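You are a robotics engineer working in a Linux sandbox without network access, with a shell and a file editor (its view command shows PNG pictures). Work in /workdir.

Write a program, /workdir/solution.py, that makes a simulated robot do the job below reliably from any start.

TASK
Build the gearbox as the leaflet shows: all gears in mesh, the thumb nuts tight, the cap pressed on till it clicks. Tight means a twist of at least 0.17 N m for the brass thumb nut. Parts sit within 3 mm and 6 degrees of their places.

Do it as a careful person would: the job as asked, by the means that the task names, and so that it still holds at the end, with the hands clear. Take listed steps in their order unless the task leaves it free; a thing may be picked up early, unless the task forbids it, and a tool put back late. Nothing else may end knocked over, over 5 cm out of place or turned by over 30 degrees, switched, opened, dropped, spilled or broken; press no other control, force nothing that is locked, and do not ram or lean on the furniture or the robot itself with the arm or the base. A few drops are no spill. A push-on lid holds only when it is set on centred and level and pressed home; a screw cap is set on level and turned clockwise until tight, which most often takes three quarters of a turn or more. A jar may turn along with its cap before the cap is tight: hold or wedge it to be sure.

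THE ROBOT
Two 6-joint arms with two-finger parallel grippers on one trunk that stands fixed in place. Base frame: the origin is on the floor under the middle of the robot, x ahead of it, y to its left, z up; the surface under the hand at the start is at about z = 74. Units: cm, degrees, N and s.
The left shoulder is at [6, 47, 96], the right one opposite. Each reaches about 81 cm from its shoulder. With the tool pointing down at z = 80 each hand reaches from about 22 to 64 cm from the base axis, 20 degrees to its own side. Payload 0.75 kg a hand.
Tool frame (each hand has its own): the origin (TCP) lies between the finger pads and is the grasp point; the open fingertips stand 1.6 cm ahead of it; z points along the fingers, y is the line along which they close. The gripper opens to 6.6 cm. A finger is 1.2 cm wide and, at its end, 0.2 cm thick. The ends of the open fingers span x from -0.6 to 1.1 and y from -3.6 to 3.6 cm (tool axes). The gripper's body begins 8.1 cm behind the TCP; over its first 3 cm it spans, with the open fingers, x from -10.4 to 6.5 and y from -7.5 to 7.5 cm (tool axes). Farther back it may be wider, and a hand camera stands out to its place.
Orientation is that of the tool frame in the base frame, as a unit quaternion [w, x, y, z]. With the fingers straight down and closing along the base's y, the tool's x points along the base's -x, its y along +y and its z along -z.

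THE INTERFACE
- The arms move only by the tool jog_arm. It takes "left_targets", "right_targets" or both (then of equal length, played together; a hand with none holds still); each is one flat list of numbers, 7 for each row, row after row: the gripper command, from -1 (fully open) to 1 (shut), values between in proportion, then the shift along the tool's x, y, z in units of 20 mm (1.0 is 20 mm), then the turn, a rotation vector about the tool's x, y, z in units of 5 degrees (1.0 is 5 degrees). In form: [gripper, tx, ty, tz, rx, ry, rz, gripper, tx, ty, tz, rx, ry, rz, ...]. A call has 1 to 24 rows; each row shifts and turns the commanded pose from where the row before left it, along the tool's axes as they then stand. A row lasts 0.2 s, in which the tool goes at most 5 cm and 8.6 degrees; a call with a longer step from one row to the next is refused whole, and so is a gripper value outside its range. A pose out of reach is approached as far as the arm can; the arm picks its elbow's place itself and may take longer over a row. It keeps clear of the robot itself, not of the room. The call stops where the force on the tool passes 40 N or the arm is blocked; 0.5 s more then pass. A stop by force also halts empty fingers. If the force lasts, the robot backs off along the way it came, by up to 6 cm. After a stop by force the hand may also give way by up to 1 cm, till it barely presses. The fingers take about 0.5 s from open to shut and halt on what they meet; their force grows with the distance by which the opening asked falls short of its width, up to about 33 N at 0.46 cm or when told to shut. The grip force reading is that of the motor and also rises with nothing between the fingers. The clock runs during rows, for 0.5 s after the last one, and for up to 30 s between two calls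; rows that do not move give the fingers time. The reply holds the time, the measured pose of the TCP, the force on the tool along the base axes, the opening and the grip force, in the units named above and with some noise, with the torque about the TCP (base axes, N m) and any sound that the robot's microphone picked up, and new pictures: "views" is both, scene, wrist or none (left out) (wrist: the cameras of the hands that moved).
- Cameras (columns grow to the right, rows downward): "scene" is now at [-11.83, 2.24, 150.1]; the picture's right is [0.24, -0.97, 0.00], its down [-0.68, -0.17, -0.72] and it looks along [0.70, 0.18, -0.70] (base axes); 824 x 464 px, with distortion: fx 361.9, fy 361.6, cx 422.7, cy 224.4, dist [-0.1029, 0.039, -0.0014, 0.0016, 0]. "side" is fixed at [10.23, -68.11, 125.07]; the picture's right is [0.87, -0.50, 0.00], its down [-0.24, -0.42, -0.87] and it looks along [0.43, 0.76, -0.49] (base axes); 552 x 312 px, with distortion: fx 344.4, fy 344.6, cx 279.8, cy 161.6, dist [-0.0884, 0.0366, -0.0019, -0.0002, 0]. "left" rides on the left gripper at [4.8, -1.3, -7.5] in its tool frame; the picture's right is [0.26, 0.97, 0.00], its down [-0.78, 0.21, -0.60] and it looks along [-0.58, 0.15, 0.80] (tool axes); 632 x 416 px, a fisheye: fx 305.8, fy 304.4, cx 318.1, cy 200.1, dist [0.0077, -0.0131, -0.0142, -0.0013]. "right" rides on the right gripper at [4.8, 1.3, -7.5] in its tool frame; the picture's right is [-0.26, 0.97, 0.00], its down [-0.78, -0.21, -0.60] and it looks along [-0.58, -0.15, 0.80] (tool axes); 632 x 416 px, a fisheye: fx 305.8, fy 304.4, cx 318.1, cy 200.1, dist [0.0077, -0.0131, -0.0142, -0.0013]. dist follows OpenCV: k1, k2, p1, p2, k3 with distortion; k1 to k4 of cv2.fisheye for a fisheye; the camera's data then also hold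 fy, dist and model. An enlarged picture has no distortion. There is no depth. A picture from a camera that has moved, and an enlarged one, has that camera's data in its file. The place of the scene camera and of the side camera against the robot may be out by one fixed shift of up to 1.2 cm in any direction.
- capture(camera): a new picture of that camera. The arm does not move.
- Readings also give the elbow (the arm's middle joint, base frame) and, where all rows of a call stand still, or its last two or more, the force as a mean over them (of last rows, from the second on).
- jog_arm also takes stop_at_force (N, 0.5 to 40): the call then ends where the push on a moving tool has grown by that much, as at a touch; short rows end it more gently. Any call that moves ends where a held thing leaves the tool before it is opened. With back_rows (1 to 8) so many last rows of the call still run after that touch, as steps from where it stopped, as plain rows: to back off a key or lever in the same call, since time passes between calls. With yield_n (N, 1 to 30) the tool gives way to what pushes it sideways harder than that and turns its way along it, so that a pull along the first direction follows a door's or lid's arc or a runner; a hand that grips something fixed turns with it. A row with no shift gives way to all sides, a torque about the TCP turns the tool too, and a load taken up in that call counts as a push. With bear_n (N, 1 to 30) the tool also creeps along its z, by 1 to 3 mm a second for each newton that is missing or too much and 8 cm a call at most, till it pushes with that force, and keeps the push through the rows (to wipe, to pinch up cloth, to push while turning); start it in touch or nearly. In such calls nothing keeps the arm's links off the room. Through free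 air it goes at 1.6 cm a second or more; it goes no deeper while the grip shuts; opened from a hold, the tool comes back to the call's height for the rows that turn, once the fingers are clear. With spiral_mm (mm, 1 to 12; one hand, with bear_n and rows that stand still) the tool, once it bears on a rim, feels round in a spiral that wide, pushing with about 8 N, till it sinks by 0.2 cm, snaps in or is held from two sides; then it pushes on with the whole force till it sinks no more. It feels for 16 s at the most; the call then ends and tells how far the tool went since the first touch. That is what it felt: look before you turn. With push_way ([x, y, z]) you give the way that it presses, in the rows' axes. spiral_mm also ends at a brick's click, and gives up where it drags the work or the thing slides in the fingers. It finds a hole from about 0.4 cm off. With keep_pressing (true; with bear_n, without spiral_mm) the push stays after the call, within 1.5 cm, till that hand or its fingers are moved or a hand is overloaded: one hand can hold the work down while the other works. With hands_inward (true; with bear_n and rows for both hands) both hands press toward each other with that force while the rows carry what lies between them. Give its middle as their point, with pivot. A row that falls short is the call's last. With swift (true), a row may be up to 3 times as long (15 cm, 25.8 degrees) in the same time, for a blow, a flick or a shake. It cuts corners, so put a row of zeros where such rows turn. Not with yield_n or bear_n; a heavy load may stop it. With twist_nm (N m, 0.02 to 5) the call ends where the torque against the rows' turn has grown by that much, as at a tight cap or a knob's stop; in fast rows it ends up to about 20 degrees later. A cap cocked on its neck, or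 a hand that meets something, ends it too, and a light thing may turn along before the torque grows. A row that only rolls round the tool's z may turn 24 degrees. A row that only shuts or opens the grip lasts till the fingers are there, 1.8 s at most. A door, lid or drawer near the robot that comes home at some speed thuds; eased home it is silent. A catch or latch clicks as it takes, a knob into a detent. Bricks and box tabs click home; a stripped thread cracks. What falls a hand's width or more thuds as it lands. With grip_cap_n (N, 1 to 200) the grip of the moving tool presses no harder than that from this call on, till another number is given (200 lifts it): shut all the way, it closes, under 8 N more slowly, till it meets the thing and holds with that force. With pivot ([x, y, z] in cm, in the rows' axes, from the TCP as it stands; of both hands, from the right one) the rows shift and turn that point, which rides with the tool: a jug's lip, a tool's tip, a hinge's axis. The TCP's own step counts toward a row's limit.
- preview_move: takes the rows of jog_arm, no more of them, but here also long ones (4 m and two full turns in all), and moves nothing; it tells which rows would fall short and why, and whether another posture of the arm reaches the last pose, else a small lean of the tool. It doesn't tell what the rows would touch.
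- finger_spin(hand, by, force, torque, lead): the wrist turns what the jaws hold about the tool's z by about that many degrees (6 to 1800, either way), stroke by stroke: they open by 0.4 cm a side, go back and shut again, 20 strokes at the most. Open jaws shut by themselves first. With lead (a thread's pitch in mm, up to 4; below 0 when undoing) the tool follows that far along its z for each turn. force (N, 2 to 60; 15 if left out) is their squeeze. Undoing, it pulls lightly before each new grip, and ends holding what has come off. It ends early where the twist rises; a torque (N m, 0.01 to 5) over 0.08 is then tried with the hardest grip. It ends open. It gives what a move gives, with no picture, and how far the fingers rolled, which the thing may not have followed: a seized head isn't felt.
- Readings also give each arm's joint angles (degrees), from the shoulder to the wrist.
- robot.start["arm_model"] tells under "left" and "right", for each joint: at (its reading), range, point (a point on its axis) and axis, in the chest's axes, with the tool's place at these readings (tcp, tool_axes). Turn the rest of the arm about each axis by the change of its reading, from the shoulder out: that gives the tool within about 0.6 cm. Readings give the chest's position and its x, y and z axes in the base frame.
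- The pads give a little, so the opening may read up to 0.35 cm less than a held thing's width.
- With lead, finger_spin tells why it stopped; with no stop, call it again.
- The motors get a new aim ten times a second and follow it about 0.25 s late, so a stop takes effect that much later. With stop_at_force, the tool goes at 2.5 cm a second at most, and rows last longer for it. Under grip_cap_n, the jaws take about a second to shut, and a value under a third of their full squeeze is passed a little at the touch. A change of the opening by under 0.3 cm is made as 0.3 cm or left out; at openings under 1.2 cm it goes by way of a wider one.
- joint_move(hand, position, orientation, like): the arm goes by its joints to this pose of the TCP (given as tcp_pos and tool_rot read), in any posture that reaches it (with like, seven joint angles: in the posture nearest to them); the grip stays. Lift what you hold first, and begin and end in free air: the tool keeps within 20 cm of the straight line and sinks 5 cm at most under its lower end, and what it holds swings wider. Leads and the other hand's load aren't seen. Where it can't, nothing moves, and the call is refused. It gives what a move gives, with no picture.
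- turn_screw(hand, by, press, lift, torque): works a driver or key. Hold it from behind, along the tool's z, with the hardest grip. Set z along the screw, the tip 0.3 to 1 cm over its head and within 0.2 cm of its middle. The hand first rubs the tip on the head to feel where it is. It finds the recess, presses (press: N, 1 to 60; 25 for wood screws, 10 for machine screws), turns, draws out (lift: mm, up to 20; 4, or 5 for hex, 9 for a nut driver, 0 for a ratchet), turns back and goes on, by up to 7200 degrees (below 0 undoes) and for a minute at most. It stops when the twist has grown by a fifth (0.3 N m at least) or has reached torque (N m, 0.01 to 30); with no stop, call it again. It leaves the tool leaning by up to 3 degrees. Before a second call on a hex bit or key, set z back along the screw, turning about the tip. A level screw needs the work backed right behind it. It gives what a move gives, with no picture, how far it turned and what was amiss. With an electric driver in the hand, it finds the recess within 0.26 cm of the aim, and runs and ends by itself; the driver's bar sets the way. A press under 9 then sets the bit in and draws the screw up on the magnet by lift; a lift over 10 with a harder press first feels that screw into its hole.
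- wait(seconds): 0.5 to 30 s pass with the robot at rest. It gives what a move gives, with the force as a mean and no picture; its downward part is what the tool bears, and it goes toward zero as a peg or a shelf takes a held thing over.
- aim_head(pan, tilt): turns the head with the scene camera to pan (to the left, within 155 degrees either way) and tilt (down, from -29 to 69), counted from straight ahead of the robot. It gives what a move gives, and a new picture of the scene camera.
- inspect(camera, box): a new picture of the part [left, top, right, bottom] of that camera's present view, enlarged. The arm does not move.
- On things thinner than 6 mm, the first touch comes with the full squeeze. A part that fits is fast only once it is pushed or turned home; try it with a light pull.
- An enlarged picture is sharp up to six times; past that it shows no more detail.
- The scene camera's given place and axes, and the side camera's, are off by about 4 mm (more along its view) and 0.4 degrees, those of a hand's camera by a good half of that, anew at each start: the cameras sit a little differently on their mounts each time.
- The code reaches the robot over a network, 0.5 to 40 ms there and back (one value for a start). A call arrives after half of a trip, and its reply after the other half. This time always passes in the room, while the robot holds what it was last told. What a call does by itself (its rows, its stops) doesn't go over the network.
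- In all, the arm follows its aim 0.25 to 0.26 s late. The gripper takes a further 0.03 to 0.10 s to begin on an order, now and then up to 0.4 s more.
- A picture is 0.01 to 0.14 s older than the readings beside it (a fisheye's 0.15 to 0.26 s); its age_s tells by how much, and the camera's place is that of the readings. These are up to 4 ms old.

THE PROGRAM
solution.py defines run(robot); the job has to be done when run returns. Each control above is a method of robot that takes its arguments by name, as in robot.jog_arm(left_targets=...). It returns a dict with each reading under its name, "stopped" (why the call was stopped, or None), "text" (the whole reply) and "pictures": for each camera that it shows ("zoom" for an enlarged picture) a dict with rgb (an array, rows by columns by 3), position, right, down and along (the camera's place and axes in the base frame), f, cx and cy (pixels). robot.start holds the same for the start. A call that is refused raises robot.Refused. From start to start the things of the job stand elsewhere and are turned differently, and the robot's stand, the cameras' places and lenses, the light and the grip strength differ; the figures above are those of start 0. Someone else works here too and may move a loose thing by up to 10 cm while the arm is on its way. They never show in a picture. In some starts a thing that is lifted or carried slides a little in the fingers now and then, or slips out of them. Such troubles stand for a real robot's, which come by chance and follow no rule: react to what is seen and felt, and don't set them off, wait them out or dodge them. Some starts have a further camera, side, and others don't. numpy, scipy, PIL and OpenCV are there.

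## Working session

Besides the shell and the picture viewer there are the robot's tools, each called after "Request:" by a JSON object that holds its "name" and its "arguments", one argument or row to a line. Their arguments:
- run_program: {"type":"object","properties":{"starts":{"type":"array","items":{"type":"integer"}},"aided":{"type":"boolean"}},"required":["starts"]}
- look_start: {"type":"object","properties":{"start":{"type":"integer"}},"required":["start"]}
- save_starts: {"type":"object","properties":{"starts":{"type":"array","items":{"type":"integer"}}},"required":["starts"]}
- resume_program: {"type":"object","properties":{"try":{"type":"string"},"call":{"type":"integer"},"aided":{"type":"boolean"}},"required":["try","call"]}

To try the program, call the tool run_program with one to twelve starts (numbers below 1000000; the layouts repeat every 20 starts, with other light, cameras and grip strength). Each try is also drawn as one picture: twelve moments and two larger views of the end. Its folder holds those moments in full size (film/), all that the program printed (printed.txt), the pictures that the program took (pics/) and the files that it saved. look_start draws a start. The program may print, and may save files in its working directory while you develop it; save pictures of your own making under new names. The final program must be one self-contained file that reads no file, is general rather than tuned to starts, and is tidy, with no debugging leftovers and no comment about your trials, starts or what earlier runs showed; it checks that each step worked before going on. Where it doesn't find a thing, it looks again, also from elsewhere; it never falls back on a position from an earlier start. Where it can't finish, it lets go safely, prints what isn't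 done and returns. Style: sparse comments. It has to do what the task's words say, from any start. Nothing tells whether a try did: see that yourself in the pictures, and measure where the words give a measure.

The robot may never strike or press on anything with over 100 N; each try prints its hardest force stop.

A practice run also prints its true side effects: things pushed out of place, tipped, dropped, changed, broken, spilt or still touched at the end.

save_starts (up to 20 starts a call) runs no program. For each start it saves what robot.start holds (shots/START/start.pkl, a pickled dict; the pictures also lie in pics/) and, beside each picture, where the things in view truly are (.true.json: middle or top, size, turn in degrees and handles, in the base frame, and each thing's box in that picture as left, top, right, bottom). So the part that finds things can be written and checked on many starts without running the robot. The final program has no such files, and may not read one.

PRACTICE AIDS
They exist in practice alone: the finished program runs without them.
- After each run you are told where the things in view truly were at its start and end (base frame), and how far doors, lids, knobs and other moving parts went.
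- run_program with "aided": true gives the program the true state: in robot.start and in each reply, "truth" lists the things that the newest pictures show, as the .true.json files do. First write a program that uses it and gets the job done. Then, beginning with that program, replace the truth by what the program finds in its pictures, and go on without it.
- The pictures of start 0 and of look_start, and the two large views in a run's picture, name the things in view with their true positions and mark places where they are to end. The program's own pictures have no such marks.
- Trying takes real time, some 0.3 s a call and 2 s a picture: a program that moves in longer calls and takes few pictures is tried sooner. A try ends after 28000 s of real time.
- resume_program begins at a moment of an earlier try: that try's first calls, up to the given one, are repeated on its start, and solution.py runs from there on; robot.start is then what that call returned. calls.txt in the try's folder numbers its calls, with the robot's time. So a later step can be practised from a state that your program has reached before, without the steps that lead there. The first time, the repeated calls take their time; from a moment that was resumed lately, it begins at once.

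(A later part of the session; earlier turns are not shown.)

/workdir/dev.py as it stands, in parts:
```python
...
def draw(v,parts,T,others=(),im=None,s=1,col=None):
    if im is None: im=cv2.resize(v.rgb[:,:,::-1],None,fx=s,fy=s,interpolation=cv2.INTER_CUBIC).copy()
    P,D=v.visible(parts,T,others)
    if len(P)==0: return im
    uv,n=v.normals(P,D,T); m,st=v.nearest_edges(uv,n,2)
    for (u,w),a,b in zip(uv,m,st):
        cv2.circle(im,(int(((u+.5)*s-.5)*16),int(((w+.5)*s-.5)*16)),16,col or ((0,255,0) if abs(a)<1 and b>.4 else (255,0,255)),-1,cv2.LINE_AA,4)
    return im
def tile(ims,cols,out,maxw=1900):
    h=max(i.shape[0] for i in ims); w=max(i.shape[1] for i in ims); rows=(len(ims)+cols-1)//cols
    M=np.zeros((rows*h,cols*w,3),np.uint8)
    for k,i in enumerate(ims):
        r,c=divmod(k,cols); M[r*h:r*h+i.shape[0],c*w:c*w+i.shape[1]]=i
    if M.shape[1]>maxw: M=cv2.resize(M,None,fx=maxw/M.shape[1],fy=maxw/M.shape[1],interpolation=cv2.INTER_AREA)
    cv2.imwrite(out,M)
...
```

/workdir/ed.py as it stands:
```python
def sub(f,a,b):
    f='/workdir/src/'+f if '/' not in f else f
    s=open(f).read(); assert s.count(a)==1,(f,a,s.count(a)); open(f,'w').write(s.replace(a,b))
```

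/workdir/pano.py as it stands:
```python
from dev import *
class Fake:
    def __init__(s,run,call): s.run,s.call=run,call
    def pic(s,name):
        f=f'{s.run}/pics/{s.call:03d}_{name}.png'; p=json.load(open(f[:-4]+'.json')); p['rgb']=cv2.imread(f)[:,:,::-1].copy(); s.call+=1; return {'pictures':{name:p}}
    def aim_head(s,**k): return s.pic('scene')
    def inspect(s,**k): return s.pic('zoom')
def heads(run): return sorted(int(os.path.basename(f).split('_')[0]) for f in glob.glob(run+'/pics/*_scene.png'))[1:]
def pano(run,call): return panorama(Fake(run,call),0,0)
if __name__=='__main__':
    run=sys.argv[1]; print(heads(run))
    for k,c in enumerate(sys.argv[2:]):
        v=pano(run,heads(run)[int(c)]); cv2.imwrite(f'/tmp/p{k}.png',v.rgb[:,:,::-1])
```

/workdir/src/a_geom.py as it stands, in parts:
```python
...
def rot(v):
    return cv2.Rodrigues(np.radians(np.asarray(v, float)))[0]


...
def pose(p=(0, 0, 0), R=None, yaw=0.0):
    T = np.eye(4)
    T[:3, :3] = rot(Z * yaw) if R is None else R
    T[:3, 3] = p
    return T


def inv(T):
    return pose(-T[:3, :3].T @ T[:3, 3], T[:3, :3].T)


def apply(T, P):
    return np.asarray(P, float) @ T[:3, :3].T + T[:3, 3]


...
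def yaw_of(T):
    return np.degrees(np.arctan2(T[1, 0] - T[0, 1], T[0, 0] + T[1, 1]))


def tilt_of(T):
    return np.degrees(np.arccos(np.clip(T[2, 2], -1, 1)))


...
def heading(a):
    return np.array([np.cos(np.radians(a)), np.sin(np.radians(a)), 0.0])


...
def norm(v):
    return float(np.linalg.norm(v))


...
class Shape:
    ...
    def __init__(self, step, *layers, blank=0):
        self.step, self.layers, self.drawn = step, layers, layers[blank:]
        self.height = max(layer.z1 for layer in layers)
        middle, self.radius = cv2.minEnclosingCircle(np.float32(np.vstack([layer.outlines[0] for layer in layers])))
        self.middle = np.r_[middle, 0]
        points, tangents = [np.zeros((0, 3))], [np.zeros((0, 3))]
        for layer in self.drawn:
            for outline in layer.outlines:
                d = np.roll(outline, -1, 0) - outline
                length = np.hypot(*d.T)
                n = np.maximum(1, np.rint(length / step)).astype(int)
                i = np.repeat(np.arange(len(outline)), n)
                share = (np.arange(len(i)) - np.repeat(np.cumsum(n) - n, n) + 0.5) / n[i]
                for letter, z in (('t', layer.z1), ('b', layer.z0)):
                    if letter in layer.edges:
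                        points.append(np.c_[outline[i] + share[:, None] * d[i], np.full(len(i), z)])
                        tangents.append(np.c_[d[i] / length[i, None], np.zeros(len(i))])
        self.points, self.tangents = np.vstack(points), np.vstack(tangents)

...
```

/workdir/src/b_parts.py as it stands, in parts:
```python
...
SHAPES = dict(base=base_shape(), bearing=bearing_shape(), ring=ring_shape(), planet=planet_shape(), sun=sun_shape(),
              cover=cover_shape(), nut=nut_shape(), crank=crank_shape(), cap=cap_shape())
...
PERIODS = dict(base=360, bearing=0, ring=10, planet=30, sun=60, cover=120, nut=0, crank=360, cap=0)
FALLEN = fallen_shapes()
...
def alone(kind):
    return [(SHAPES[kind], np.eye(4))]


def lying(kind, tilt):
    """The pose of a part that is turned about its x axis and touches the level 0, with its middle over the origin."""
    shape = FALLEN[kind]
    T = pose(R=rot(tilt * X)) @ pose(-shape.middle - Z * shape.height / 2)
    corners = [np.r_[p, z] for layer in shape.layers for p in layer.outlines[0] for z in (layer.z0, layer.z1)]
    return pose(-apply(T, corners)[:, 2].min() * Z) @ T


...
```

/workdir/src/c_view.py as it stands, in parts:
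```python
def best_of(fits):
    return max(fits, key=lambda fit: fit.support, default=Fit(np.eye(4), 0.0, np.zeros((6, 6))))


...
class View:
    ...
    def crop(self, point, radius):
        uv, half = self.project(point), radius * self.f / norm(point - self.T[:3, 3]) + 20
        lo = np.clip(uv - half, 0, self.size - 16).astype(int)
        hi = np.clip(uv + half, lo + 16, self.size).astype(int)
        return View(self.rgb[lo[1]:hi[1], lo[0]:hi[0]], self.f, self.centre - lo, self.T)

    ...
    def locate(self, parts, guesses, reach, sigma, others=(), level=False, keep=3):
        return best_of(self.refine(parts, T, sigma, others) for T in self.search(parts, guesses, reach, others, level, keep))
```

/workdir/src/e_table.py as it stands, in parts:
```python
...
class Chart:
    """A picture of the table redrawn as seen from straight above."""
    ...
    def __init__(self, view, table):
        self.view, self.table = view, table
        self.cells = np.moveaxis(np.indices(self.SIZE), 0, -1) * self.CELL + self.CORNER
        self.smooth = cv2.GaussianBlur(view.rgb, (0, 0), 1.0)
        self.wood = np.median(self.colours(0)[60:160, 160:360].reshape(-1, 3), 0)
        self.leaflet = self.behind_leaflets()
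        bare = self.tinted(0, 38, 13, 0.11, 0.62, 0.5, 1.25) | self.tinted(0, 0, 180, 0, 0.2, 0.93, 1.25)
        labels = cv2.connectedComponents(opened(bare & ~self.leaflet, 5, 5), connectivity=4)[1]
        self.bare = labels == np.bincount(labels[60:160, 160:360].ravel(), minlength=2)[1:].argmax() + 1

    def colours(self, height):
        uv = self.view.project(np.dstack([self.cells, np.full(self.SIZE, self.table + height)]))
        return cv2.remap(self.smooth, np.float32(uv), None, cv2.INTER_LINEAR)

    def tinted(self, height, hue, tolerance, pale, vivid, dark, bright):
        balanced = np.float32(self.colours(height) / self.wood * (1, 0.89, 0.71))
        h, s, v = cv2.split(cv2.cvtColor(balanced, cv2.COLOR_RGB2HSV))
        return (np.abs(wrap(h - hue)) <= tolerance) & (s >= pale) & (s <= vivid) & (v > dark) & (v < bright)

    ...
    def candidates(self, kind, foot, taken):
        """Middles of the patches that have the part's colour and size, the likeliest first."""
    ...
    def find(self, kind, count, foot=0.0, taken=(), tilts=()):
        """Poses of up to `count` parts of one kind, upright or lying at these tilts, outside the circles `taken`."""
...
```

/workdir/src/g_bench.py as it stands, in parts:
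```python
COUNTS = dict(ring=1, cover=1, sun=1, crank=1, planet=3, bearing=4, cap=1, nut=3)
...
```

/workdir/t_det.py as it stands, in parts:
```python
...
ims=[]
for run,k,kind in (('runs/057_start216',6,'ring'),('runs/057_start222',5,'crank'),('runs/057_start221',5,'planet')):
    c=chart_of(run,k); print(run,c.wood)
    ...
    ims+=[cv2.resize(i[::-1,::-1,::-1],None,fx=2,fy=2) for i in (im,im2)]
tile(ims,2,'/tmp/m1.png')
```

View /tmp/a.png

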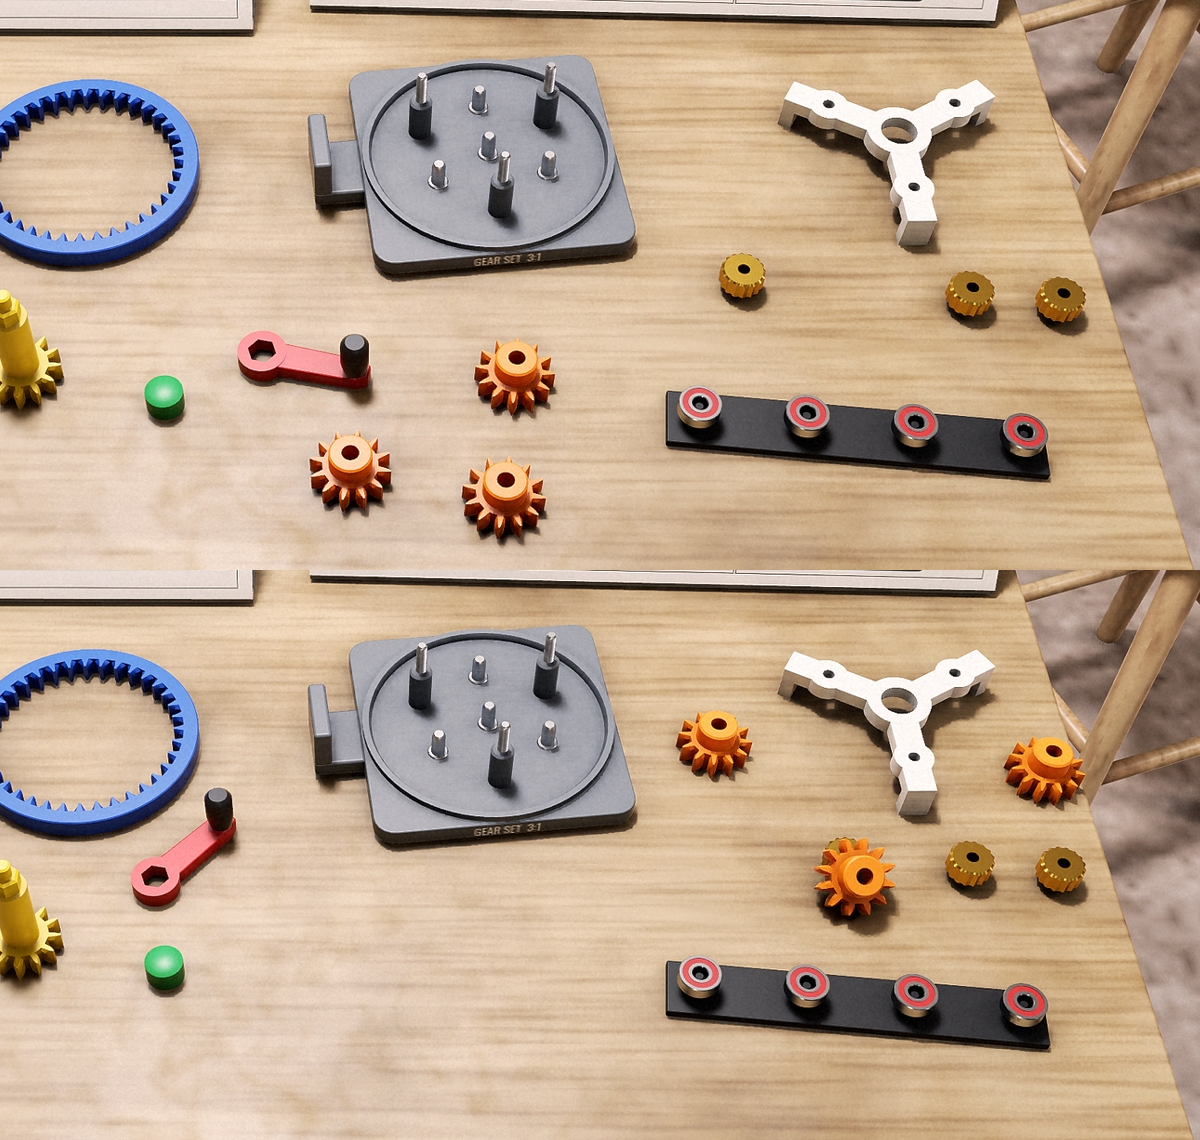

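```bash
cd /workdir && cat ed.py && grep -n "dbg" src/*.py | wc -l && grep -n "def put_down" -A16 src/g_bench.py && grep -n "def spot" -A16 src/g_bench.py && grep -n "def survey" -A30 src/g_bench.py && grep -n "def candidates" -A40 src/e_table.py && grep -n "def fetch" -A16 src/h_job.py; cat dbg.py; cat body_fresh.py; cat mk0.sh
```

```text
def sub(f,a,b):
    f='/workdir/src/'+f if '/' not in f else f
    s=open(f).read(); assert s.count(a)==1,(f,a,s.count(a)); open(f,'w').write(s.replace(a,b))
45
367:    def put_down(self, arm, T):
368-        part = self.load
369-        self.travel(arm, pose(2 * Z) @ T @ inv(arm.held))
370-        with suppress(Setback):
371-            self.in_hand(arm)
372-        if tilt_of(arm.tool @ arm.held) > 6:
373-            arm.move(pose(2 * Z) @ T @ inv(arm.held), pace=1.5)
374-        arm.lower(pose(-0.1 * Z) @ T @ inv(arm.held), arm.held[:3, 3], 6, 0.6, np.inf)
375-        rest = arm.tool @ arm.held
376-        part.T = pose(np.r_[rest[:2, 3], self.table], yaw=yaw_of(rest))
377-        self.release(arm)
378-
379-    def free_spots(self, part, goal, keep_off=(), count=5):
380-        """Bare places from which a part is easily brought to `goal`, the best first, as a cost and the poses that fit."""
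381-        chart, shape, cells = self.chart, part.shape, self.chart.cells.reshape(-1, 2)
382-        room = cKDTree(np.vstack([self.obstacles(part), self.strip])[:, :2]).query(cells, distance_upper_bound=5)[0]
383-        room = np.min([room] + [outside(outline, cells) for outline in keep_off], 0).reshape(chart.SIZE)
293:    def spot(self, arm, part):
294-        """Measures a loose part with the hand camera."""
295-        shape, period = part.shape, PERIODS[part.kind]
296-        view = arm.look(apply(part.T, shape.middle + Z * shape.height / 2), max(shape.radius, shape.height / 2) + 1.6)
297-        guesses = [part.T @ pose(yaw=a) for a in (np.arange(-12, 13, 2) if period else [0])]
298-        if part.kind == 'bearing':
299-            head = self.chart.view
300-            guesses = [pose(head.on_level(head.project(part.place), self.table + foot)) for foot in (0, PEDESTAL)]
301-        sigma = [0.5, 0.5, 0.15, 0.3, 0.3, 4 if period else 0.01]
302-        fit = view.locate(alone(part.kind), guesses, 1.5, sigma, level=True, keep=4)
303-        log(' spot', part.kind, round(fit.support, 2), difference(fit.T, part.T))  #dbg
304-        snap('spot', view, alone(part.kind), fit.T)  #dbg
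305-        if fit.support < 0.4:
306-            raise Setback(f'the {part.kind} is not where it was')
307-        part.T = pose(fit.T[:3, 3], yaw=yaw_of(fit.T))
308-
309-    def take(self, arm, goal, width, height=1.1):
192:    def survey(self, view=None, aim=HEAD_AIMS[0]):
193-        """Finds the base and all that lies loose on the table."""
194-        if view is None:
195-            self.use(None)
196-            view = panorama(self.robot, *aim)
197-        view.T = self.head_error @ view.T
198-        fit = self.find_base(view)
199-        moved = difference(fit.T, self.rig.base)
200-        if fit.support > 0.3 and (norm(moved[:2]) > 0.7 or abs(moved[5]) > 2):
201-            self.rig.state[30:] += moved[[0, 1, 2, 5]] * (1, 1, 0, 1)
202-            self.rig.loosen(0.5, 2)
203-        chart, self.loose = Chart(view, self.table), []
204-        taken = [(self.rig.base[:3, 3], 7.5)]
205-        for kind, count in COUNTS.items():
206-            count -= len(self.of_kind(kind))
207-            for T in chart.find(kind, count, PEDESTAL * (kind == 'bearing'), taken, self.tilts(kind)) if count else []:
208-                self.loose.append(Part(kind, T))
209-                taken.append((T[:3, 3], min(SHAPES[kind].radius, 2) + 0.5))
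210-        known = [self.assembly_points()] + [part.points for part in self.loose]
211-        stand = [np.r_[p, self.table] for part in self.loose if part.kind == 'bearing' for p in circle(2.3, part.place, 8)]
212-        if len(stand) > len(self.strip):
213-            self.strip = np.array(stand)
214-        if self.top is None:
215-            self.top = chart.raster([np.vstack(known)], 0)
216-        area = chart.raster([np.vstack([chart.cells[self.top] + (0, y) for y in (0, 22)])], 1)
217-        self.clutter = chart.clutter(known + [self.strip], area)
218-        self.chart = chart
219-        log('survey', [(p.kind, p.place[:2].round(1).tolist()) for p in self.loose])  #dbg
220-
221-    def clearance(self, T, solids, points):
222-        near = points[np.abs(points[:, :2] - T[:2, 3]).max(1) < 20]
73:    def candidates(self, kind, foot, taken):
74-        """Middles of the patches that have the part's colour and size, the likeliest first."""
75-        shape = SHAPES[kind]
76-        mask = np.float32(self.tinted(foot + min(shape.height, 1.2), *self.TINTS[kind]))
77-        n = int((1.3 * shape.radius + 1) / self.CELL)
78-        r = np.hypot(*np.indices((2 * n + 1, 2 * n + 1)) - n) / n
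79-        score = cv2.GaussianBlur(cv2.filter2D(mask, -1, (1 - 2 * r ** 2) * (r < 1) / n ** 2), (0, 0), 1.5)
80-        peaks = (score == cv2.dilate(score, np.ones((n | 1, n | 1), np.uint8))) & (score > 0.02)
81-        rim = (r > 0.75) & (r < 1)
82-        peaks &= (cv2.filter2D(np.float32(self.bare), -1, rim / rim.sum()) > (0.08 if foot else 0.4)) & ~self.leaflet
83-        for centre, radius in taken:
84-            peaks &= np.linalg.norm(self.cells - centre[:2], axis=2) > radius
85-        ranked = sorted(zip(self.cells[peaks], score[peaks]), key=lambda peak: -peak[1])
86-        return [(np.r_[p, self.table + foot], s) for p, s in ranked]
87-
88-    def find(self, kind, count, foot=0.0, taken=(), tilts=()):
89-        """Poses of up to `count` parts of one kind, upright or lying at these tilts, outside the circles `taken`."""
90-        shape, period, fits, found = SHAPES[kind], PERIODS[kind], [], []
91-        reach, sure = (2.2, 0.68) if shape.radius > 2 else (1.2, 0.78)
92-        for p, tint in self.candidates(kind, foot, taken)[:2 * count + 5]:
93-            guesses = [pose(p, yaw=a) @ pose(-shape.middle) for a in np.arange(0, max(period, 1), min(6, period / 4) or 1)]
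94-            view = self.view.crop(p + Z * shape.height / 2, shape.radius + shape.height / 2 + 2.5)
95-            sigma = [1, 1, 1 if kind == 'base' else 0.01, 0.3, 0.3, 5 if period else 0.01]
96-            fit = view.locate(alone(kind), guesses, reach, sigma, level=True)
97-            if tilts and tint > 0.11:
98-                _, fallen = view.locate_fallen(kind, p, reach, tilts)
99-                log('  cand', kind, p[:2], tint, fit.support, view.fits, fallen.T[:3, 3])  #dbg
100-                fit = fallen if fallen.support > max(fit.support + 0.06, sure - min(tint / 2, 0.2)) else fit
101-            fits.append((fit.support + 0.3 * min(tint, 0.5), fit.T))
102-        for quality, T in sorted(fits, key=lambda fit: -fit[0]):
103-            if quality > 0.55 and all(norm(T[:3, 3] - other[:3, 3]) > 1.5 for other in found):
104-                found.append(T)
105-        return found[:count]
143:    def fetch(self, kind):
144-        """Picks up the next part of a kind and holds it over its seat. Gives the arm and that seat."""
145-        targets = [self.rig.base @ seat for seat in self.seats(kind)]
146-        for aim in HEAD_AIMS:
147-            if not any(part.kind == kind for part in self.loose):
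148-                self.survey(aim=aim)
149-        parts = [part for part in self.loose if part.kind == kind]
150-        if not parts:
151-            raise Setback(f'no {kind} is to be seen')
152-        part = min(parts, key=lambda part: norm(part.place - self.rig.base[:3, 3]))
153-        self.set_upright(part)
154-        goal = min(targets, key=lambda T: norm(T[:3, 3] - part.place))[:3, 3]
155-        for bound in (3.5, 7, 12, np.inf):
156-            plan = self.plan(part, targets)
157-            log('plan', kind, plan.cost)  #dbg
158-            if plan.cost < bound + 2 * (kind == 'ring') or bound == np.inf or not self.relay(part, goal):
159-                break

import pickle, os, time
np.set_printoptions(suppress=True,linewidth=200,precision=2)
DBG=dict(n=0,calls=0,t=0,truth=None)
def log(*a):
    with open('log.txt','a') as f: print('%d %.0f'%(DBG['calls'],DBG['t']),*[round(float(x),2) if isinstance(x,(float,np.floating)) else x for x in a],file=f)
def snap(name,v,parts,T,others=()):
    DBG['n']+=1; im=v.rgb[:,:,::-1].copy()
    P,D=v.visible(parts,T,others)
    if len(P):
        uv,n=v.normals(P,D,T); m,st=v.nearest_edges(uv,n,2)
        for (u,w),a,b in zip(uv,m,st): cv2.circle(im,(int(u*16),int(w*16)),16,(0,255,0) if abs(a)<1 and b>.4 else (255,0,255),-1,cv2.LINE_AA,4)
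    os.makedirs('s',exist_ok=True); f='s/%04d_%s'%(DBG['calls'],name); cv2.imwrite(f+'.jpg',im)
    pickle.dump((dict(rgb=cv2.imencode('.png',v.rgb)[1],f=v.f,centre=v.centre,T=v.T,masked=np.packbits(v.masked>0)),T),open(f+'.pk','wb'))
class Spy:
    def __init__(s,r): s.r=r; s.start=r.start; s.Refused=r.Refused
    def __getattr__(s,k):
        if k.startswith('__') or k=='r': raise AttributeError(k)
        def call(**kw):
            out=getattr(s.r,k)(**kw); DBG['calls']+=1; DBG['t']=out.get('t',DBG['t'])
            if out.get('truth'): DBG['truth']=out['truth']
            if out.get('stopped'): log('  STOPPED',k,out['stopped'])
            if 'out of reach' in out.get('text',''): log('  SHORT',[l for l in out['text'].split('\n') if 'out of reach' in l])
            if k in('finger_spin',): log('  TEXT',[l for l in out['text'].split('\n') if not l.startswith(('left_','right_','chest','head','t:','stops so'))])
            else:
                odd=[l for l in out.get('text','').split('\n') if not l.startswith(('left','right','chest','head','t:','stopped','stops so')) and l.strip()]
                if odd and k not in('inspect','aim_head','preview_move'): log('  TEXT',odd)
            return out
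        return call
def truth(*names):
    for t in DBG['truth'] or []:
        if any(n in t['name'].split() for n in names) and (33<t['centre'][0]<48 and abs(t['centre'][1])<20 or 'base' in names): log('  TRUE',t['name'],t['centre'],t['yaw'],'tilt',t['tilt'],t['foot_top_z'])
def checkpoint(job,name):
    r=job.robot; job.robot=None; ch=job.__dict__.pop('chart',None)
    for a in job.arms: a.robot=None
    def plain(o): return (type(o).__name__,o.__dict__)
    state=dict(job={k:v for k,v in job.__dict__.items() if k not in('arms','rig','busy','loose','fitted','load','pending','errand','shunned')},
        arms=[{k:v for k,v in a.__dict__.items() if k not in('chain','partner')} for a in job.arms],chains=[a.chain.__dict__ for a in job.arms],
        rig=(job.rig.state,job.rig.covariance),busy=job.busy and job.arms.index(job.busy),
        loose=[(p.kind,p.T) for p in job.loose],fitted=[(p.kind,p.T) for p in job.fitted],calls=DBG['calls'],
        chart=ch and (ch.view.rgb,ch.view.f,ch.view.centre,ch.view.T,ch.table))
    with suppress(Exception): pickle.dump(state,open('cp_%04d_%s.pkl'%(DBG['calls'],name),'wb'))
    job.robot=r; job.chart=ch
    for a in job.arms: a.robot=r
def restore(cls,robot,f):
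    st=pickle.load(open(f,'rb')); job=cls.__new__(cls); job.__dict__.update(st['job']); job.robot=robot; job.arms=[]; job.load=job.pending=job.errand=None; job.shunned=[]; job.__dict__.setdefault('dropped',set())
    for d,c in zip(st['arms'],st['chains']):
        a=Arm.__new__(Arm); a.__dict__.update(d); a.robot=robot; a.chain=Chain.__new__(Chain); a.chain.__dict__.update(c); job.arms.append(a); a.clicks=0; a.chain.hand_of_roll=-1.0
    job.arms[0].partner,job.arms[1].partner=job.arms[::-1]; job.seat=None
    job.rig=Rig(job.arms,np.eye(4)); job.rig.state,job.rig.covariance=st['rig']; job.busy=None if st['busy'] is None else job.arms[st['busy']]
    job.loose=[Part(*p) for p in st['loose']]; job.fitted=[Part(*p) for p in st['fitted']]; DBG['calls']=st['calls']
    if st['chart']: job.chart=Chart(View(*st['chart'][:4]),st['chart'][4])
    return job
KIND={'gearbox base':'base','skate bearing':'bearing','ring gear':'ring','planet gear':'planet','sun gear':'sun','three-armed cover':'cover','hand crank':'crank','brass thumb nut':'nut','shaft cap':'cap'}
def truth_near(kind,p):
    for t in DBG['truth'] or []:
        if KIND.get(t['name'])==kind and norm(np.array(t['centre'][:2])-p[:2])<6: log('  TRUE',t['name'],t['centre'],t['yaw'],'tilt',t['tilt'])
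_run=run
def final(robot):
    robot.aim_head(pan=0,tilt=55)
    for t in DBG['truth'] or []: log('  END',t['name'],t['centre'],t['yaw'],'tilt',t['tilt'],t['foot_top_z'])
def run(robot):
    robot=Spy(robot)
    if robot.start['t']<1:
        try: _run(robot)
        except Exception:
            import traceback; log('CRASH',traceback.format_exc()); print('CRASH',traceback.format_exc()[-200:])
        return final(robot)
cat src/*.py dbg.py body.py > solution.py
```

```bash
cd /workdir && python3 - <<'E'
from ed import sub
sub('a_geom.py',"""        middle, self.radius = cv2.minEnclosingCircle(np.float32(np.vstack([layer.outlines[0] for layer in layers])))
""","""        self.corners = np.array([np.r_[p, z] for layer in layers for p in layer.outlines[0] for z in (layer.z0, layer.z1)])
        middle, self.radius = cv2.minEnclosingCircle(np.float32(self.corners[:, :2]))
""")
sub('b_parts.py','''def lying(kind, tilt):
    """The pose of a part that is turned about its x axis and touches the level 0, with its middle over the origin."""
    shape = FALLEN[kind]
    T = pose(R=rot(tilt * X)) @ pose(-shape.middle - Z * shape.height / 2)
    corners = [np.r_[p, z] for layer in shape.layers for p in layer.outlines[0] for z in (layer.z0, layer.z1)]
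    return pose(-apply(T, corners)[:, 2].min() * Z) @ T
''','''def resting(shape, R):
    """The pose of a shape that is turned by R and touches the level 0, with its middle over the origin."""
    T = pose(R=R) @ pose(-shape.middle - Z * shape.height / 2)
    return pose(-apply(T, shape.corners)[:, 2].min() * Z) @ T


def lying(kind, tilt):
    return resting(FALLEN[kind], rot(tilt * X))
''')
sub('e_table.py',"""        bare = self.tinted(0, 38, 13, 0.11, 0.62, 0.5, 1.25) | self.tinted(0, 0, 180, 0, 0.2, 0.93, 1.25)
""","""        glare = (self.colours(0) > np.maximum(0.9 * self.wood, (248, 0, 0))).all(2)
        bare = glare | self.tinted(0, 38, 13, 0.11, 0.62, 0.5, 1.25) | self.tinted(0, 0, 180, 0, 0.2, 0.93, 1.25)
""")
sub('e_table.py','''    def candidates(self, kind, foot, taken):
        """Middles of the patches that have the part's colour and size, the likeliest first."""
''','''    def candidates(self, kind, foot, taken, room):
        """Middles of the patches of the part's colour and size with that share of bare table around, the best first."""
''')
sub('e_table.py',"""        score = cv2.GaussianBlur(cv2.filter2D(mask, -1, (1 - 2 * r ** 2) * (r < 1) / n ** 2), (0, 0), 1.5)
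""","""        weight = 3 - 25 * np.abs(r - 0.62).clip(0, 0.14) if kind == 'ring' else 1 - 2 * r ** 2
        score = cv2.GaussianBlur(cv2.filter2D(mask, -1, weight * (r < 1) / n ** 2), (0, 0), 1.5)
""")
sub('e_table.py',"> (0.08 if foot else 0.4)) & ~self.leaflet","> room) & ~self.leaflet")
sub('e_table.py',"self.candidates(kind, foot, taken)[:2 * count + 5]","self.candidates(kind, foot, taken, 0.08 if foot else 0.4)[:2 * count + 5]")
sub('e_table.py',"""        return found[:count]
""",'''        return found[:count]

    def seek(self, kind, taken):
        """The best fit of a part that may be hemmed in by other things or propped on them."""
        shape, period, fits = SHAPES[kind], PERIODS[kind], []
        leans = [rot(tilt * heading(a)) for tilt in (0, 12, 24, 36) for a in range(0, 360 if tilt else 1, 45)]
        rests = [resting(shape, R @ rot(a * Z)) for R in leans for a in np.arange(0, period or 1, min(10, period / 4) or 1)]
        for p, tint in self.candidates(kind, 0, taken, 0.08)[:6]:
            view = self.view.crop(p + Z * shape.height / 2, shape.radius + shape.height / 2 + 2.5)
            sigma = [1, 1, 0.1, 4, 4, 5 if period else 0.01]
            fit = view.locate(alone(kind), [pose(p) @ T for T in rests], 2.2, sigma, level=True, keep=12)
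            log('  seek', kind, p[:2], tint, fit.support, fit.T[:3, 3], tilt_of(fit.T))  #dbg
            fits.append(fit._replace(support=fit.support + 0.3 * min(tint, 0.5)))
        return best_of(fits)
''')
E
cat > t_seek.py <<'E'
from pano import *
import pano as pn, dev
def log(*a): print(*[round(float(x),2) if isinstance(x,(float,np.floating)) else x for x in a])
dev.log=log
ims=[]
for run,k,kinds,base in (('runs/057_start216',6,['ring'],(40.4,-.2)),('runs/057_start222',5,['crank','planet','ring','nut','sun','bearing','cover'],(39.4,-.2)),('runs/057_start221',5,['planet','bearing','ring'],(34.5,-1.4)),('runs/057_start221',6,['planet'],(34.5,-1.4)),('runs/057_start221',7,['planet'],(34.5,-1.4))):
    c=Chart(pn.pano(run,heads(run)[k]),74.0); print('==',run,k)
    for kind in kinds:
        taken=[(np.array(base),7.5)]
        t=time.time(); Ts=c.find(kind,1,0,taken); f=c.seek(kind,taken)
        print(kind,'find',[T[:3,3].round(1).tolist() for T in Ts],'seek',round(f.support,2),f.T[:3,3],round(tilt_of(f.T)),round(time.time()-t,1))
        if kind==kinds[0]: ims.append(draw(c.view.crop(f.T[:3,3],6),alone(kind),f.T,s=2))
    if '216' in run: cv2.imwrite('/tmp/bare.png',np.uint8(c.bare*255)[::-1,::-1])
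ims.append(cv2.imread('/tmp/bare.png'))
tile(ims,3,'/tmp/m1.png')
E
python3 t_seek.py
```

```text
== runs/057_start216 6
  seek ring [52.75 22.  ] 0.76 0.55 [52.86 22.07 74.01] 2.22
  seek ring [47.   31.75] 0.13 0.23 [47.97 32.31 77.76] 35.61
  seek ring [57.25 11.5 ] 0.12 0.19 [53.78 13.41 77.96] 36.69
  seek ring [62.5  27.75] 0.12 0.42 [60.49 29.02 77.86] 37.1
  seek ring [57.25 59.75] 0.1 0.3 [57.94 58.06 77.88] 37.02
  seek ring [51. 51.] 0.06 0.27 [49.36 49.34 77.95] 35.64
ring find [] seek 0.7 [52.86 22.07 74.01] 2 1.5
== runs/057_start222 5
  seek crank [35.75 51.  ] 0.61 0.3 [37.67 48.77 76.11] 35.41
  seek crank [28.75  2.5 ] 0.23 0.77 [28.93  4.17 74.  ] 1.09
  seek crank [68.75  8.  ] 0.06 0.71 [65.48  6.74 74.98] 42.06
crank find [] seek 0.84 [28.93  4.17 74.  ] 1 3.7
  seek planet [ 66.75 -43.75] 0.43 0.59 [ 66.51 -43.04  75.1 ] 38.5
  seek planet [52.   50.25] 0.42 0.3 [52.53 48.7  75.19] 36.84
  seek planet [24.   11.75] 0.39 0.18 [24.5  10.73 75.2 ] 36.03
  seek planet [ 50.5  -36.25] 0.34 0.26 [ 49.27 -38.26  75.15] 36.15
  seek planet [ 63.75 -32.  ] 0.32 0.35 [ 62.59 -33.95  75.09] 38.15
  seek planet [24.   16.75] 0.31 0.17 [24.5  16.48 75.2 ] 36.11
planet find [] seek 0.72 [ 66.51 -43.04  75.1 ] 39 2.1
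  seek ring [ 39.5  -12.25] 0.13 0.2 [ 39.42 -11.34  77.87] 36.36
  seek ring [33.   -9.25] 0.13 0.21 [34.24 -8.65 77.83] 35.54
  seek ring [38.5  10.25] 0.13 0.2 [36.45  8.93 77.93] 36.04
  seek ring [52.75 -0.75] 0.11 0.19 [53.44 -2.89 77.8 ] 35.58
  seek ring [59.75 48.  ] 0.11 0.37 [59.42 48.38 77.77] 37.53
  seek ring [51.75 56.25] 0.11 0.3 [49.1  54.3  77.81] 36.64
ring find [] seek 0.4 [59.42 48.38 77.77] 38 1.8
  seek nut [54.25 48.75] 0.33 0.45 [54.08 47.78 73.65] 0.61
  seek nut [53.25 51.5 ] 0.26 0.51 [55.63 52.73 73.9 ] 12.94
  seek nut [ 63.75 -45.5 ] 0.21 0.55 [ 65.04 -47.79  74.37] 40.52
  seek nut [ 67.   -43.25] 0.17 0.52 [ 67.35 -41.95  74.36] 38.66
  seek nut [ 63.5 -32.5] 0.11 0.36 [ 62.92 -32.01  74.18] 23.57
  seek nut [ 55.25 -48.  ] 0.1 0.35 [ 52.22 -46.8   74.42] 36.27
nut find [] seek 0.61 [ 65.04 -47.79  74.37] 41 0.6
  seek sun [54.5  49.25] 0.27 0.29 [50.29 47.03 75.17] 36.58
  seek sun [47.   47.75] 0.15 0.36 [47.93 45.73 75.12] 37.93
  seek sun [45.75 -5.5 ] 0.06 0.29 [45.17 -4.42 74.75] 23.5
  seek sun [27.25 -1.25] 0.03 0.25 [26.7   0.85 75.17] 37.65
sun find [] seek 0.41 [47.93 45.73 75.12] 38 2.4
  seek bearing [29.    1.25] 0.4 0.33 [29.95 -1.13 74.67] 36.01
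  seek bearing [34.  49.5] 0.35 0.34 [31.5  50.65 74.72] 37.13
  seek bearing [37.25 49.5 ] 0.33 0.32 [39.17 50.54 74.59] 35.89
  seek bearing [40.  54.5] 0.27 0.32 [39.5  54.1  74.48] 38.65
  seek bearing [40.   52.75] 0.24 0.33 [38.99 50.66 74.43] 23.76
bearing find [] seek 0.45 [29.95 -1.13 74.67] 36 0.5
  seek cover [31.25 11.  ] 0.15 0.16 [31.68  9.42 77.04] 36.12
cover find [] seek 0.2 [31.68  9.42 77.04] 36 0.8
== runs/057_start221 5
  seek planet [51.   38.25] 0.45 0.33 [51.34 37.16 75.11] 38.57
  seek planet [22.75 11.  ] 0.43 0.18 [23.44 12.79 75.12] 36.66
  seek planet [22.75 14.5 ] 0.42 0.18 [23.38 13.17 75.24] 36.82
  seek planet [ 65.5  -50.25] 0.39 0.61 [ 65.81 -49.19  75.14] 37.15
  seek planet [ 56.5 -55. ] 0.38 0.24 [ 56.66 -52.62  74.74] 24.33
  seek planet [ 41.   -26.75] 0.35 0.63 [ 41.38 -26.77  75.08] 35.44
planet find [] seek 0.73 [ 41.38 -26.77  75.08] 35 2.0
  seek bearing [43.5   8.75] 0.4 0.39 [41.   10.61 74.41] 24.3
  seek bearing [32.75 45.75] 0.36 0.34 [32.42 45.93 74.21] 11.76
  seek bearing [32.75 38.75] 0.36 0.34 [30.54 40.02 74.63] 37.77
  seek bearing [36. 46.] 0.34 0.39 [38.05 45.32 74.65] 36.47
  seek bearing [35.75 38.75] 0.32 0.34 [38.13 39.58 74.51] 35.92
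  seek bearing [39.   41.75] 0.29 0.34 [38.07 39.54 74.6 ] 36.12
bearing find [] seek 0.51 [41.   10.61 74.41] 24 0.5
  seek ring [ 30.75 -13.5 ] 0.12 0.21 [ 31.48 -11.9   77.93] 36.27
  seek ring [ 62.5 -17.5] 0.11 0.41 [ 59.4  -15.33  77.92] 37.33
  seek ring [45.75 -6.  ] 0.11 0.16 [43.2  -7.74 77.88] 36.91
  seek ring [59.  36.5] 0.1 0.32 [57.86 37.84 77.86] 36.62
  seek ring [50.  43.5] 0.1 0.23 [48.07 42.63 77.86] 36.61
  seek ring [45.25  1.75] 0.1 0.16 [44.43  1.6  75.36] 11.13
ring find [] seek 0.44 [ 59.4  -15.33  77.92] 37 1.6
== runs/057_start221 6
  seek planet [51. 38.] 0.44 0.3 [49.46 35.62 75.11] 35.65
  seek planet [23.  19.5] 0.42 0.18 [23.56 18.84 75.13] 36.67
  seek planet [ 41.   -26.75] 0.35 0.62 [ 41.47 -26.88  75.1 ] 35.39
  seek planet [51.75 32.75] 0.27 0.39 [52.82 32.6  73.9 ] 0.84
  seek planet [23.   27.25] 0.19 0.15 [23.59 26.1  75.15] 36.74
  seek planet [30.5  41.75] 0.12 0.33 [28.58 41.03 75.04] 36.68
planet find [] seek 0.73 [ 41.47 -26.88  75.1 ] 35 1.9
== runs/057_start221 7
  seek planet [ 61.75 -60.  ] 0.44 0.23 [ 64.4  -59.77  75.17] 37.06
  seek planet [ 65.5 -51. ] 0.43 0.71 [ 66.31 -49.49  75.09] 38.0
  seek planet [ 56.75 -55.75] 0.38 0.28 [ 56.42 -52.94  75.15] 35.49
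  seek planet [ 40.75 -26.5 ] 0.35 0.6 [ 41.26 -26.57  75.1 ] 35.4
  seek planet [ 47.25 -52.25] 0.3 0.22 [ 44.55 -49.19  74.74] 24.6
  seek planet [ 61. -53.] 0.25 0.43 [ 63.58 -54.22  75.1 ] 38.61
planet find [] seek 0.84 [ 66.31 -49.49  75.09] 38 2.0
```

View /tmp/m1.png

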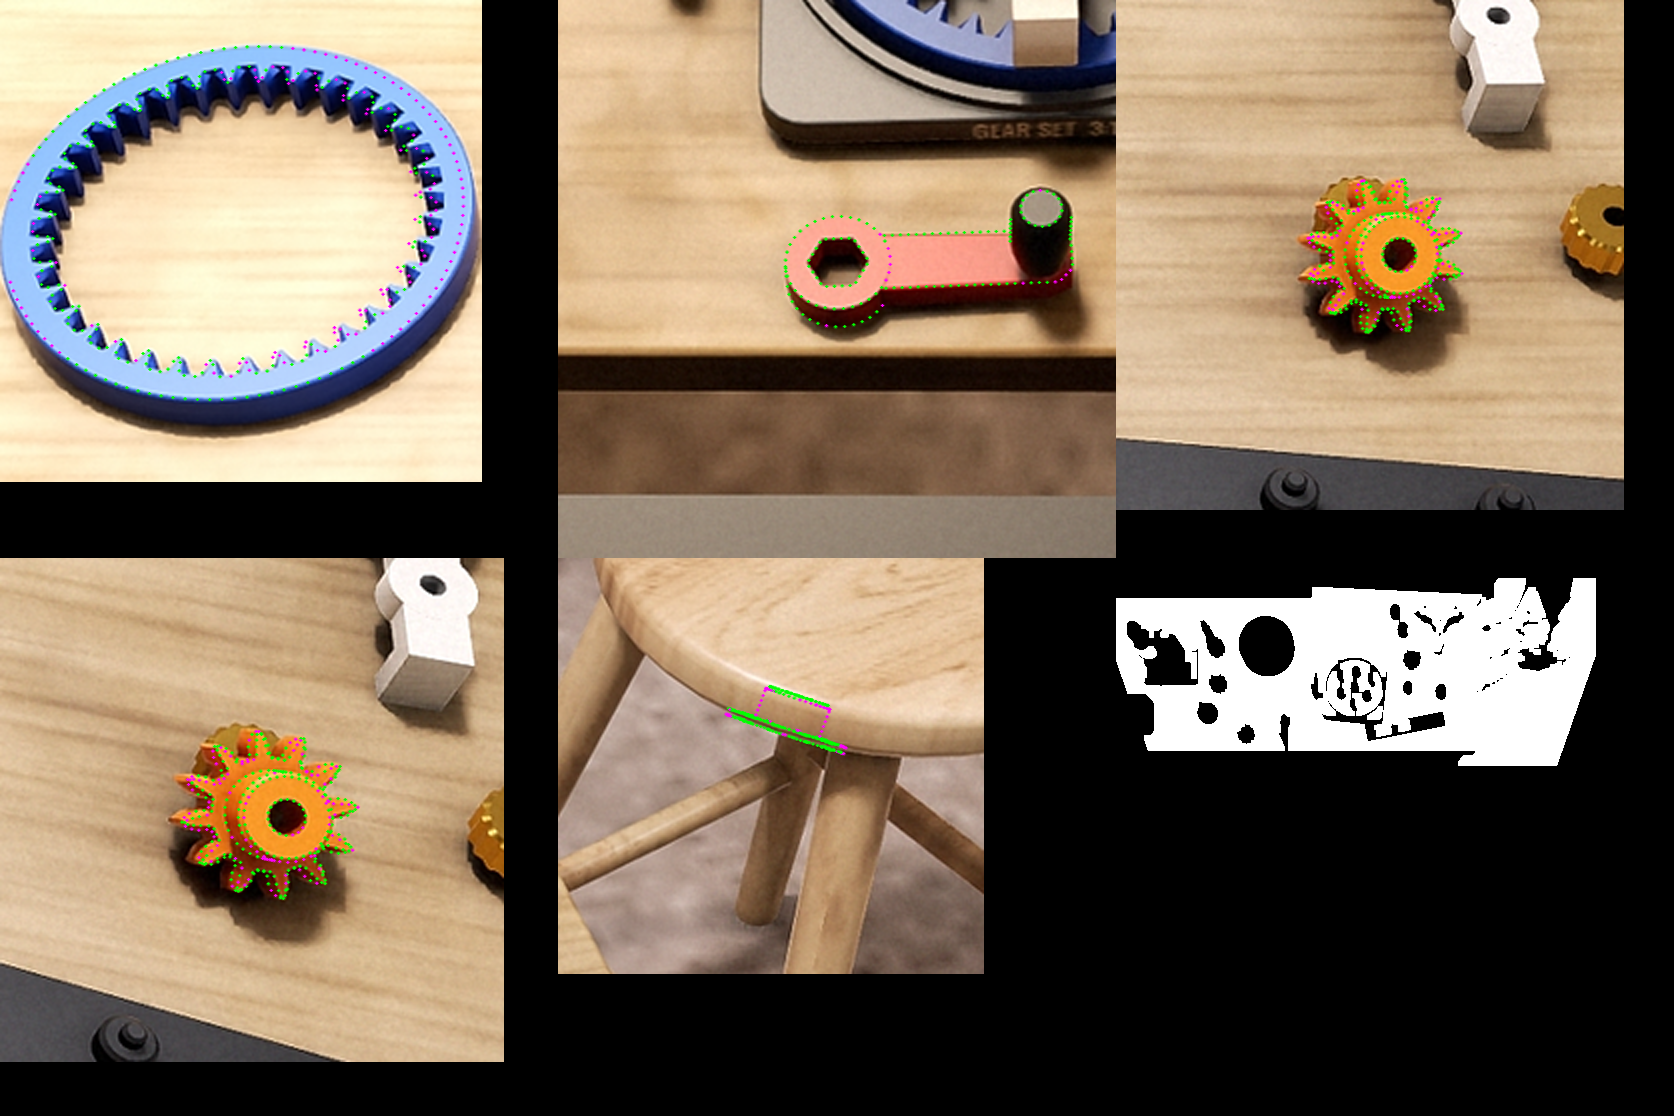

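```bash
cd /workdir && cat > t_all.py <<'E'
from pano import *
import pano as pn, dev
dev.log=lambda *a:0
def corrected(run,k):
    v0=pn.pano(run,heads(run)[1]); B=Chart(v0,74.0).find('base',1)[0]
    f=v0.crop(B[:3,3],14.5).locate(alone('base'),[B@pose(yaw=a) for a in(-3,0,3)],2.5,[1,1,1,.3,.3,5],level=True,keep=6)
    base=pose(np.r_[f.T[:2,3],74.0],yaw=yaw_of(f.T)); E=base@inv(f.T)
    v=v0 if k==1 else pn.pano(run,heads(run)[k]); v.T=E@v.T
    return Chart(v,74.0),base,f
if __name__=='__main__':
  for run in sys.argv[1:]:
    c,base,f=corrected(run,1); taken=[(base[:3,3],7.5)]; out=[]
    for kind,count in COUNTS.items():
        c.q=[]; Ts=c.find(kind,count,1.2*(kind=='bearing'),taken)
        for T in Ts: taken.append((T[:3,3],min(SHAPES[kind].radius,2)+.5))
        out.append('%s%s %.2f/%.2f'%(kind,'' if len(Ts)==count else '!!!',(c.q+[0]*9)[count-1],(c.q+[0]*9)[count]))
    print(run[-3:],'z %.2f t %.1f s %.2f'%(f.T[2,3],tilt_of(f.T),f.support),' '.join(out),flush=True)
E
python3 - <<'E'
from ed import sub
sub('e_table.py',"""        for quality, T in sorted(fits, key=lambda fit: -fit[0]):
""","""        for quality, T in sorted(fits, key=lambda fit: -fit[0]):
            if hasattr(self, 'q') and all(norm(T[:3, 3] - other[:3, 3]) > 1.5 for other in found): self.q.append(quality)  #dbg
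""")
E
(python3 t_all.py runs/053_start2* > /tmp/o1.txt &  python3 t_all.py runs/057_start2* > /tmp/o2.txt; wait); cat /tmp/o1.txt /tmp/o2.txt
```

```text
200 z 74.57 t 0.2 s 0.79 ring 0.91/0.23 cover 0.88/0.19 sun 0.85/0.29 crank 0.78/0.45 planet 0.78/0.33 bearing 0.76/0.40 cap 0.92/0.44 nut 0.66/0.41
201 z 74.65 t 0.1 s 0.78 ring 0.94/0.23 cover 0.91/0.00 sun 0.87/0.31 crank 0.86/0.37 planet 0.81/0.38 bearing 0.76/0.41 cap 1.02/0.45 nut 0.67/0.41
202 z 74.89 t 0.1 s 0.77 ring 0.93/0.23 cover 0.87/0.13 sun 0.83/0.33 crank 0.88/0.46 planet 0.76/0.37 bearing 0.79/0.34 cap 0.94/0.45 nut 0.70/0.45
203 z 74.90 t 0.1 s 0.78 ring 0.94/0.24 cover 0.90/0.00 sun 0.87/0.44 crank 0.86/0.48 planet 0.81/0.39 bearing 0.80/0.42 cap 0.99/0.49 nut 0.68/0.42
204 z 74.56 t 0.1 s 0.78 ring 0.95/0.22 cover 0.91/0.20 sun 0.88/0.42 crank 0.93/0.38 planet 0.80/0.30 bearing 0.73/0.41 cap 0.97/0.44 nut 0.68/0.41
205 z 74.57 t 0.1 s 0.76 ring 0.91/0.23 cover 0.86/0.22 sun 0.84/0.40 crank 0.85/0.39 planet 0.78/0.33 bearing 0.86/0.36 cap 0.94/0.44 nut 0.73/0.43
206 z 74.15 t 0.0 s 0.75 ring 0.92/0.21 cover 0.89/0.00 sun 0.84/0.39 crank 0.83/0.45 planet 0.79/0.37 bearing 0.76/0.40 cap 0.98/0.43 nut 0.71/0.42
207 z 74.46 t 0.2 s 0.76 ring 0.91/0.24 cover 0.89/0.17 sun 0.87/0.41 crank 0.87/0.45 planet 0.81/0.38 bearing 0.77/0.52 cap 0.95/0.45 nut 0.74/0.27
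208 z 74.09 t 0.0 s 0.78 ring 0.95/0.25 cover 0.88/0.24 sun 0.86/0.31 crank 0.91/0.46 planet 0.80/0.38 bearing 0.71/0.44 cap 0.99/0.45 nut 0.66/0.45
209 z 75.59 t 0.2 s 0.79 ring 0.93/0.20 cover 0.89/0.21 sun 0.86/0.43 crank 0.89/0.36 planet 0.83/0.35 bearing 0.84/0.39 cap 0.99/0.42 nut 0.66/0.44
210 z 74.77 t 0.2 s 0.80 ring 0.92/0.24 cover 0.89/0.15 sun 0.83/0.47 crank 0.84/0.48 planet 0.81/0.36 bearing 0.79/0.40 cap 1.02/0.44 nut 0.64/0.32
211 z 75.05 t 0.2 s 0.77 ring 0.91/0.23 cover 0.88/0.31 sun 0.84/0.30 crank 0.85/0.50 planet 0.76/0.36 bearing 0.78/0.36 cap 0.97/0.43 nut 0.66/0.52
212 z 74.82 t 0.1 s 0.78 ring 0.94/0.24 cover 0.91/0.17 sun 0.88/0.43 crank 0.82/0.48 planet 0.85/0.35 bearing 0.82/0.38 cap 1.01/0.43 nut 0.74/0.40
213 z 74.16 t 0.1 s 0.77 ring 0.94/0.18 cover 0.86/0.17 sun 0.85/0.44 crank 0.83/0.47 planet 0.80/0.32 bearing 0.82/0.53 cap 1.01/0.45 nut 0.66/0.44
214 z 74.39 t 0.1 s 0.77 ring 0.93/0.24 cover 0.87/0.17 sun 0.83/0.41 crank 0.78/0.47 planet 0.75/0.39 bearing 0.79/0.37 cap 1.00/0.45 nut 0.74/0.42
215 z 74.99 t 0.1 s 0.79 ring 0.94/0.23 cover 0.90/0.20 sun 0.87/0.41 crank 0.84/0.48 planet 0.81/0.38 bearing 0.77/0.40 cap 0.96/0.39 nut 0.78/0.42
216 z 75.84 t 0.2 s 0.78 ring 0.93/0.19 cover 0.84/0.15 sun 0.82/0.32 crank 0.78/0.51 planet 0.76/0.39 bearing 0.79/0.34 cap 0.97/0.48 nut 0.74/0.50
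217 z 75.00 t 0.2 s 0.76 ring 0.91/0.22 cover 0.85/0.17 sun 0.84/0.40 crank 0.86/0.48 planet 0.79/0.33 bearing 0.76/0.39 cap 0.93/0.42 nut 0.71/0.44
218 z 73.58 t 0.1 s 0.78 ring 0.95/0.23 cover 0.90/0.00 sun 0.87/0.39 crank 0.90/0.46 planet 0.79/0.38 bearing 0.82/0.38 cap 1.01/0.49 nut 0.68/0.43
219 z 75.55 t 0.2 s 0.76 ring 0.93/0.24 cover 0.89/0.17 sun 0.87/0.38 crank 0.88/0.50 planet 0.78/0.30 bearing 0.77/0.36 cap 0.98/0.44 nut 0.74/0.35
220 z 74.55 t 0.1 s 0.79 ring 0.89/0.23 cover 0.87/0.14 sun 0.81/0.31 crank 0.77/0.46 planet 0.74/0.40 bearing 0.73/0.34 cap 0.93/0.43 nut 0.67/0.40
221 z 74.00 t 0.1 s 0.79 ring 0.93/0.25 cover 0.90/0.00 sun 0.85/0.44 crank 0.87/0.48 planet 0.82/0.30 bearing 0.77/0.43 cap 1.01/0.44 nut 0.67/0.45
222 z 74.35 t 0.1 s 0.78 ring 0.94/0.23 cover 0.88/0.19 sun 0.83/0.34 crank 0.88/0.45 planet 0.78/0.38 bearing 0.79/0.34 cap 0.95/0.49 nut 0.69/0.45
223 z 74.34 t 0.1 s 0.78 ring 0.96/0.24 cover 0.88/0.14 sun 0.87/0.46 crank 0.87/0.45 planet 0.82/0.38 bearing 0.79/0.40 cap 0.97/0.45 nut 0.62/0.39
```

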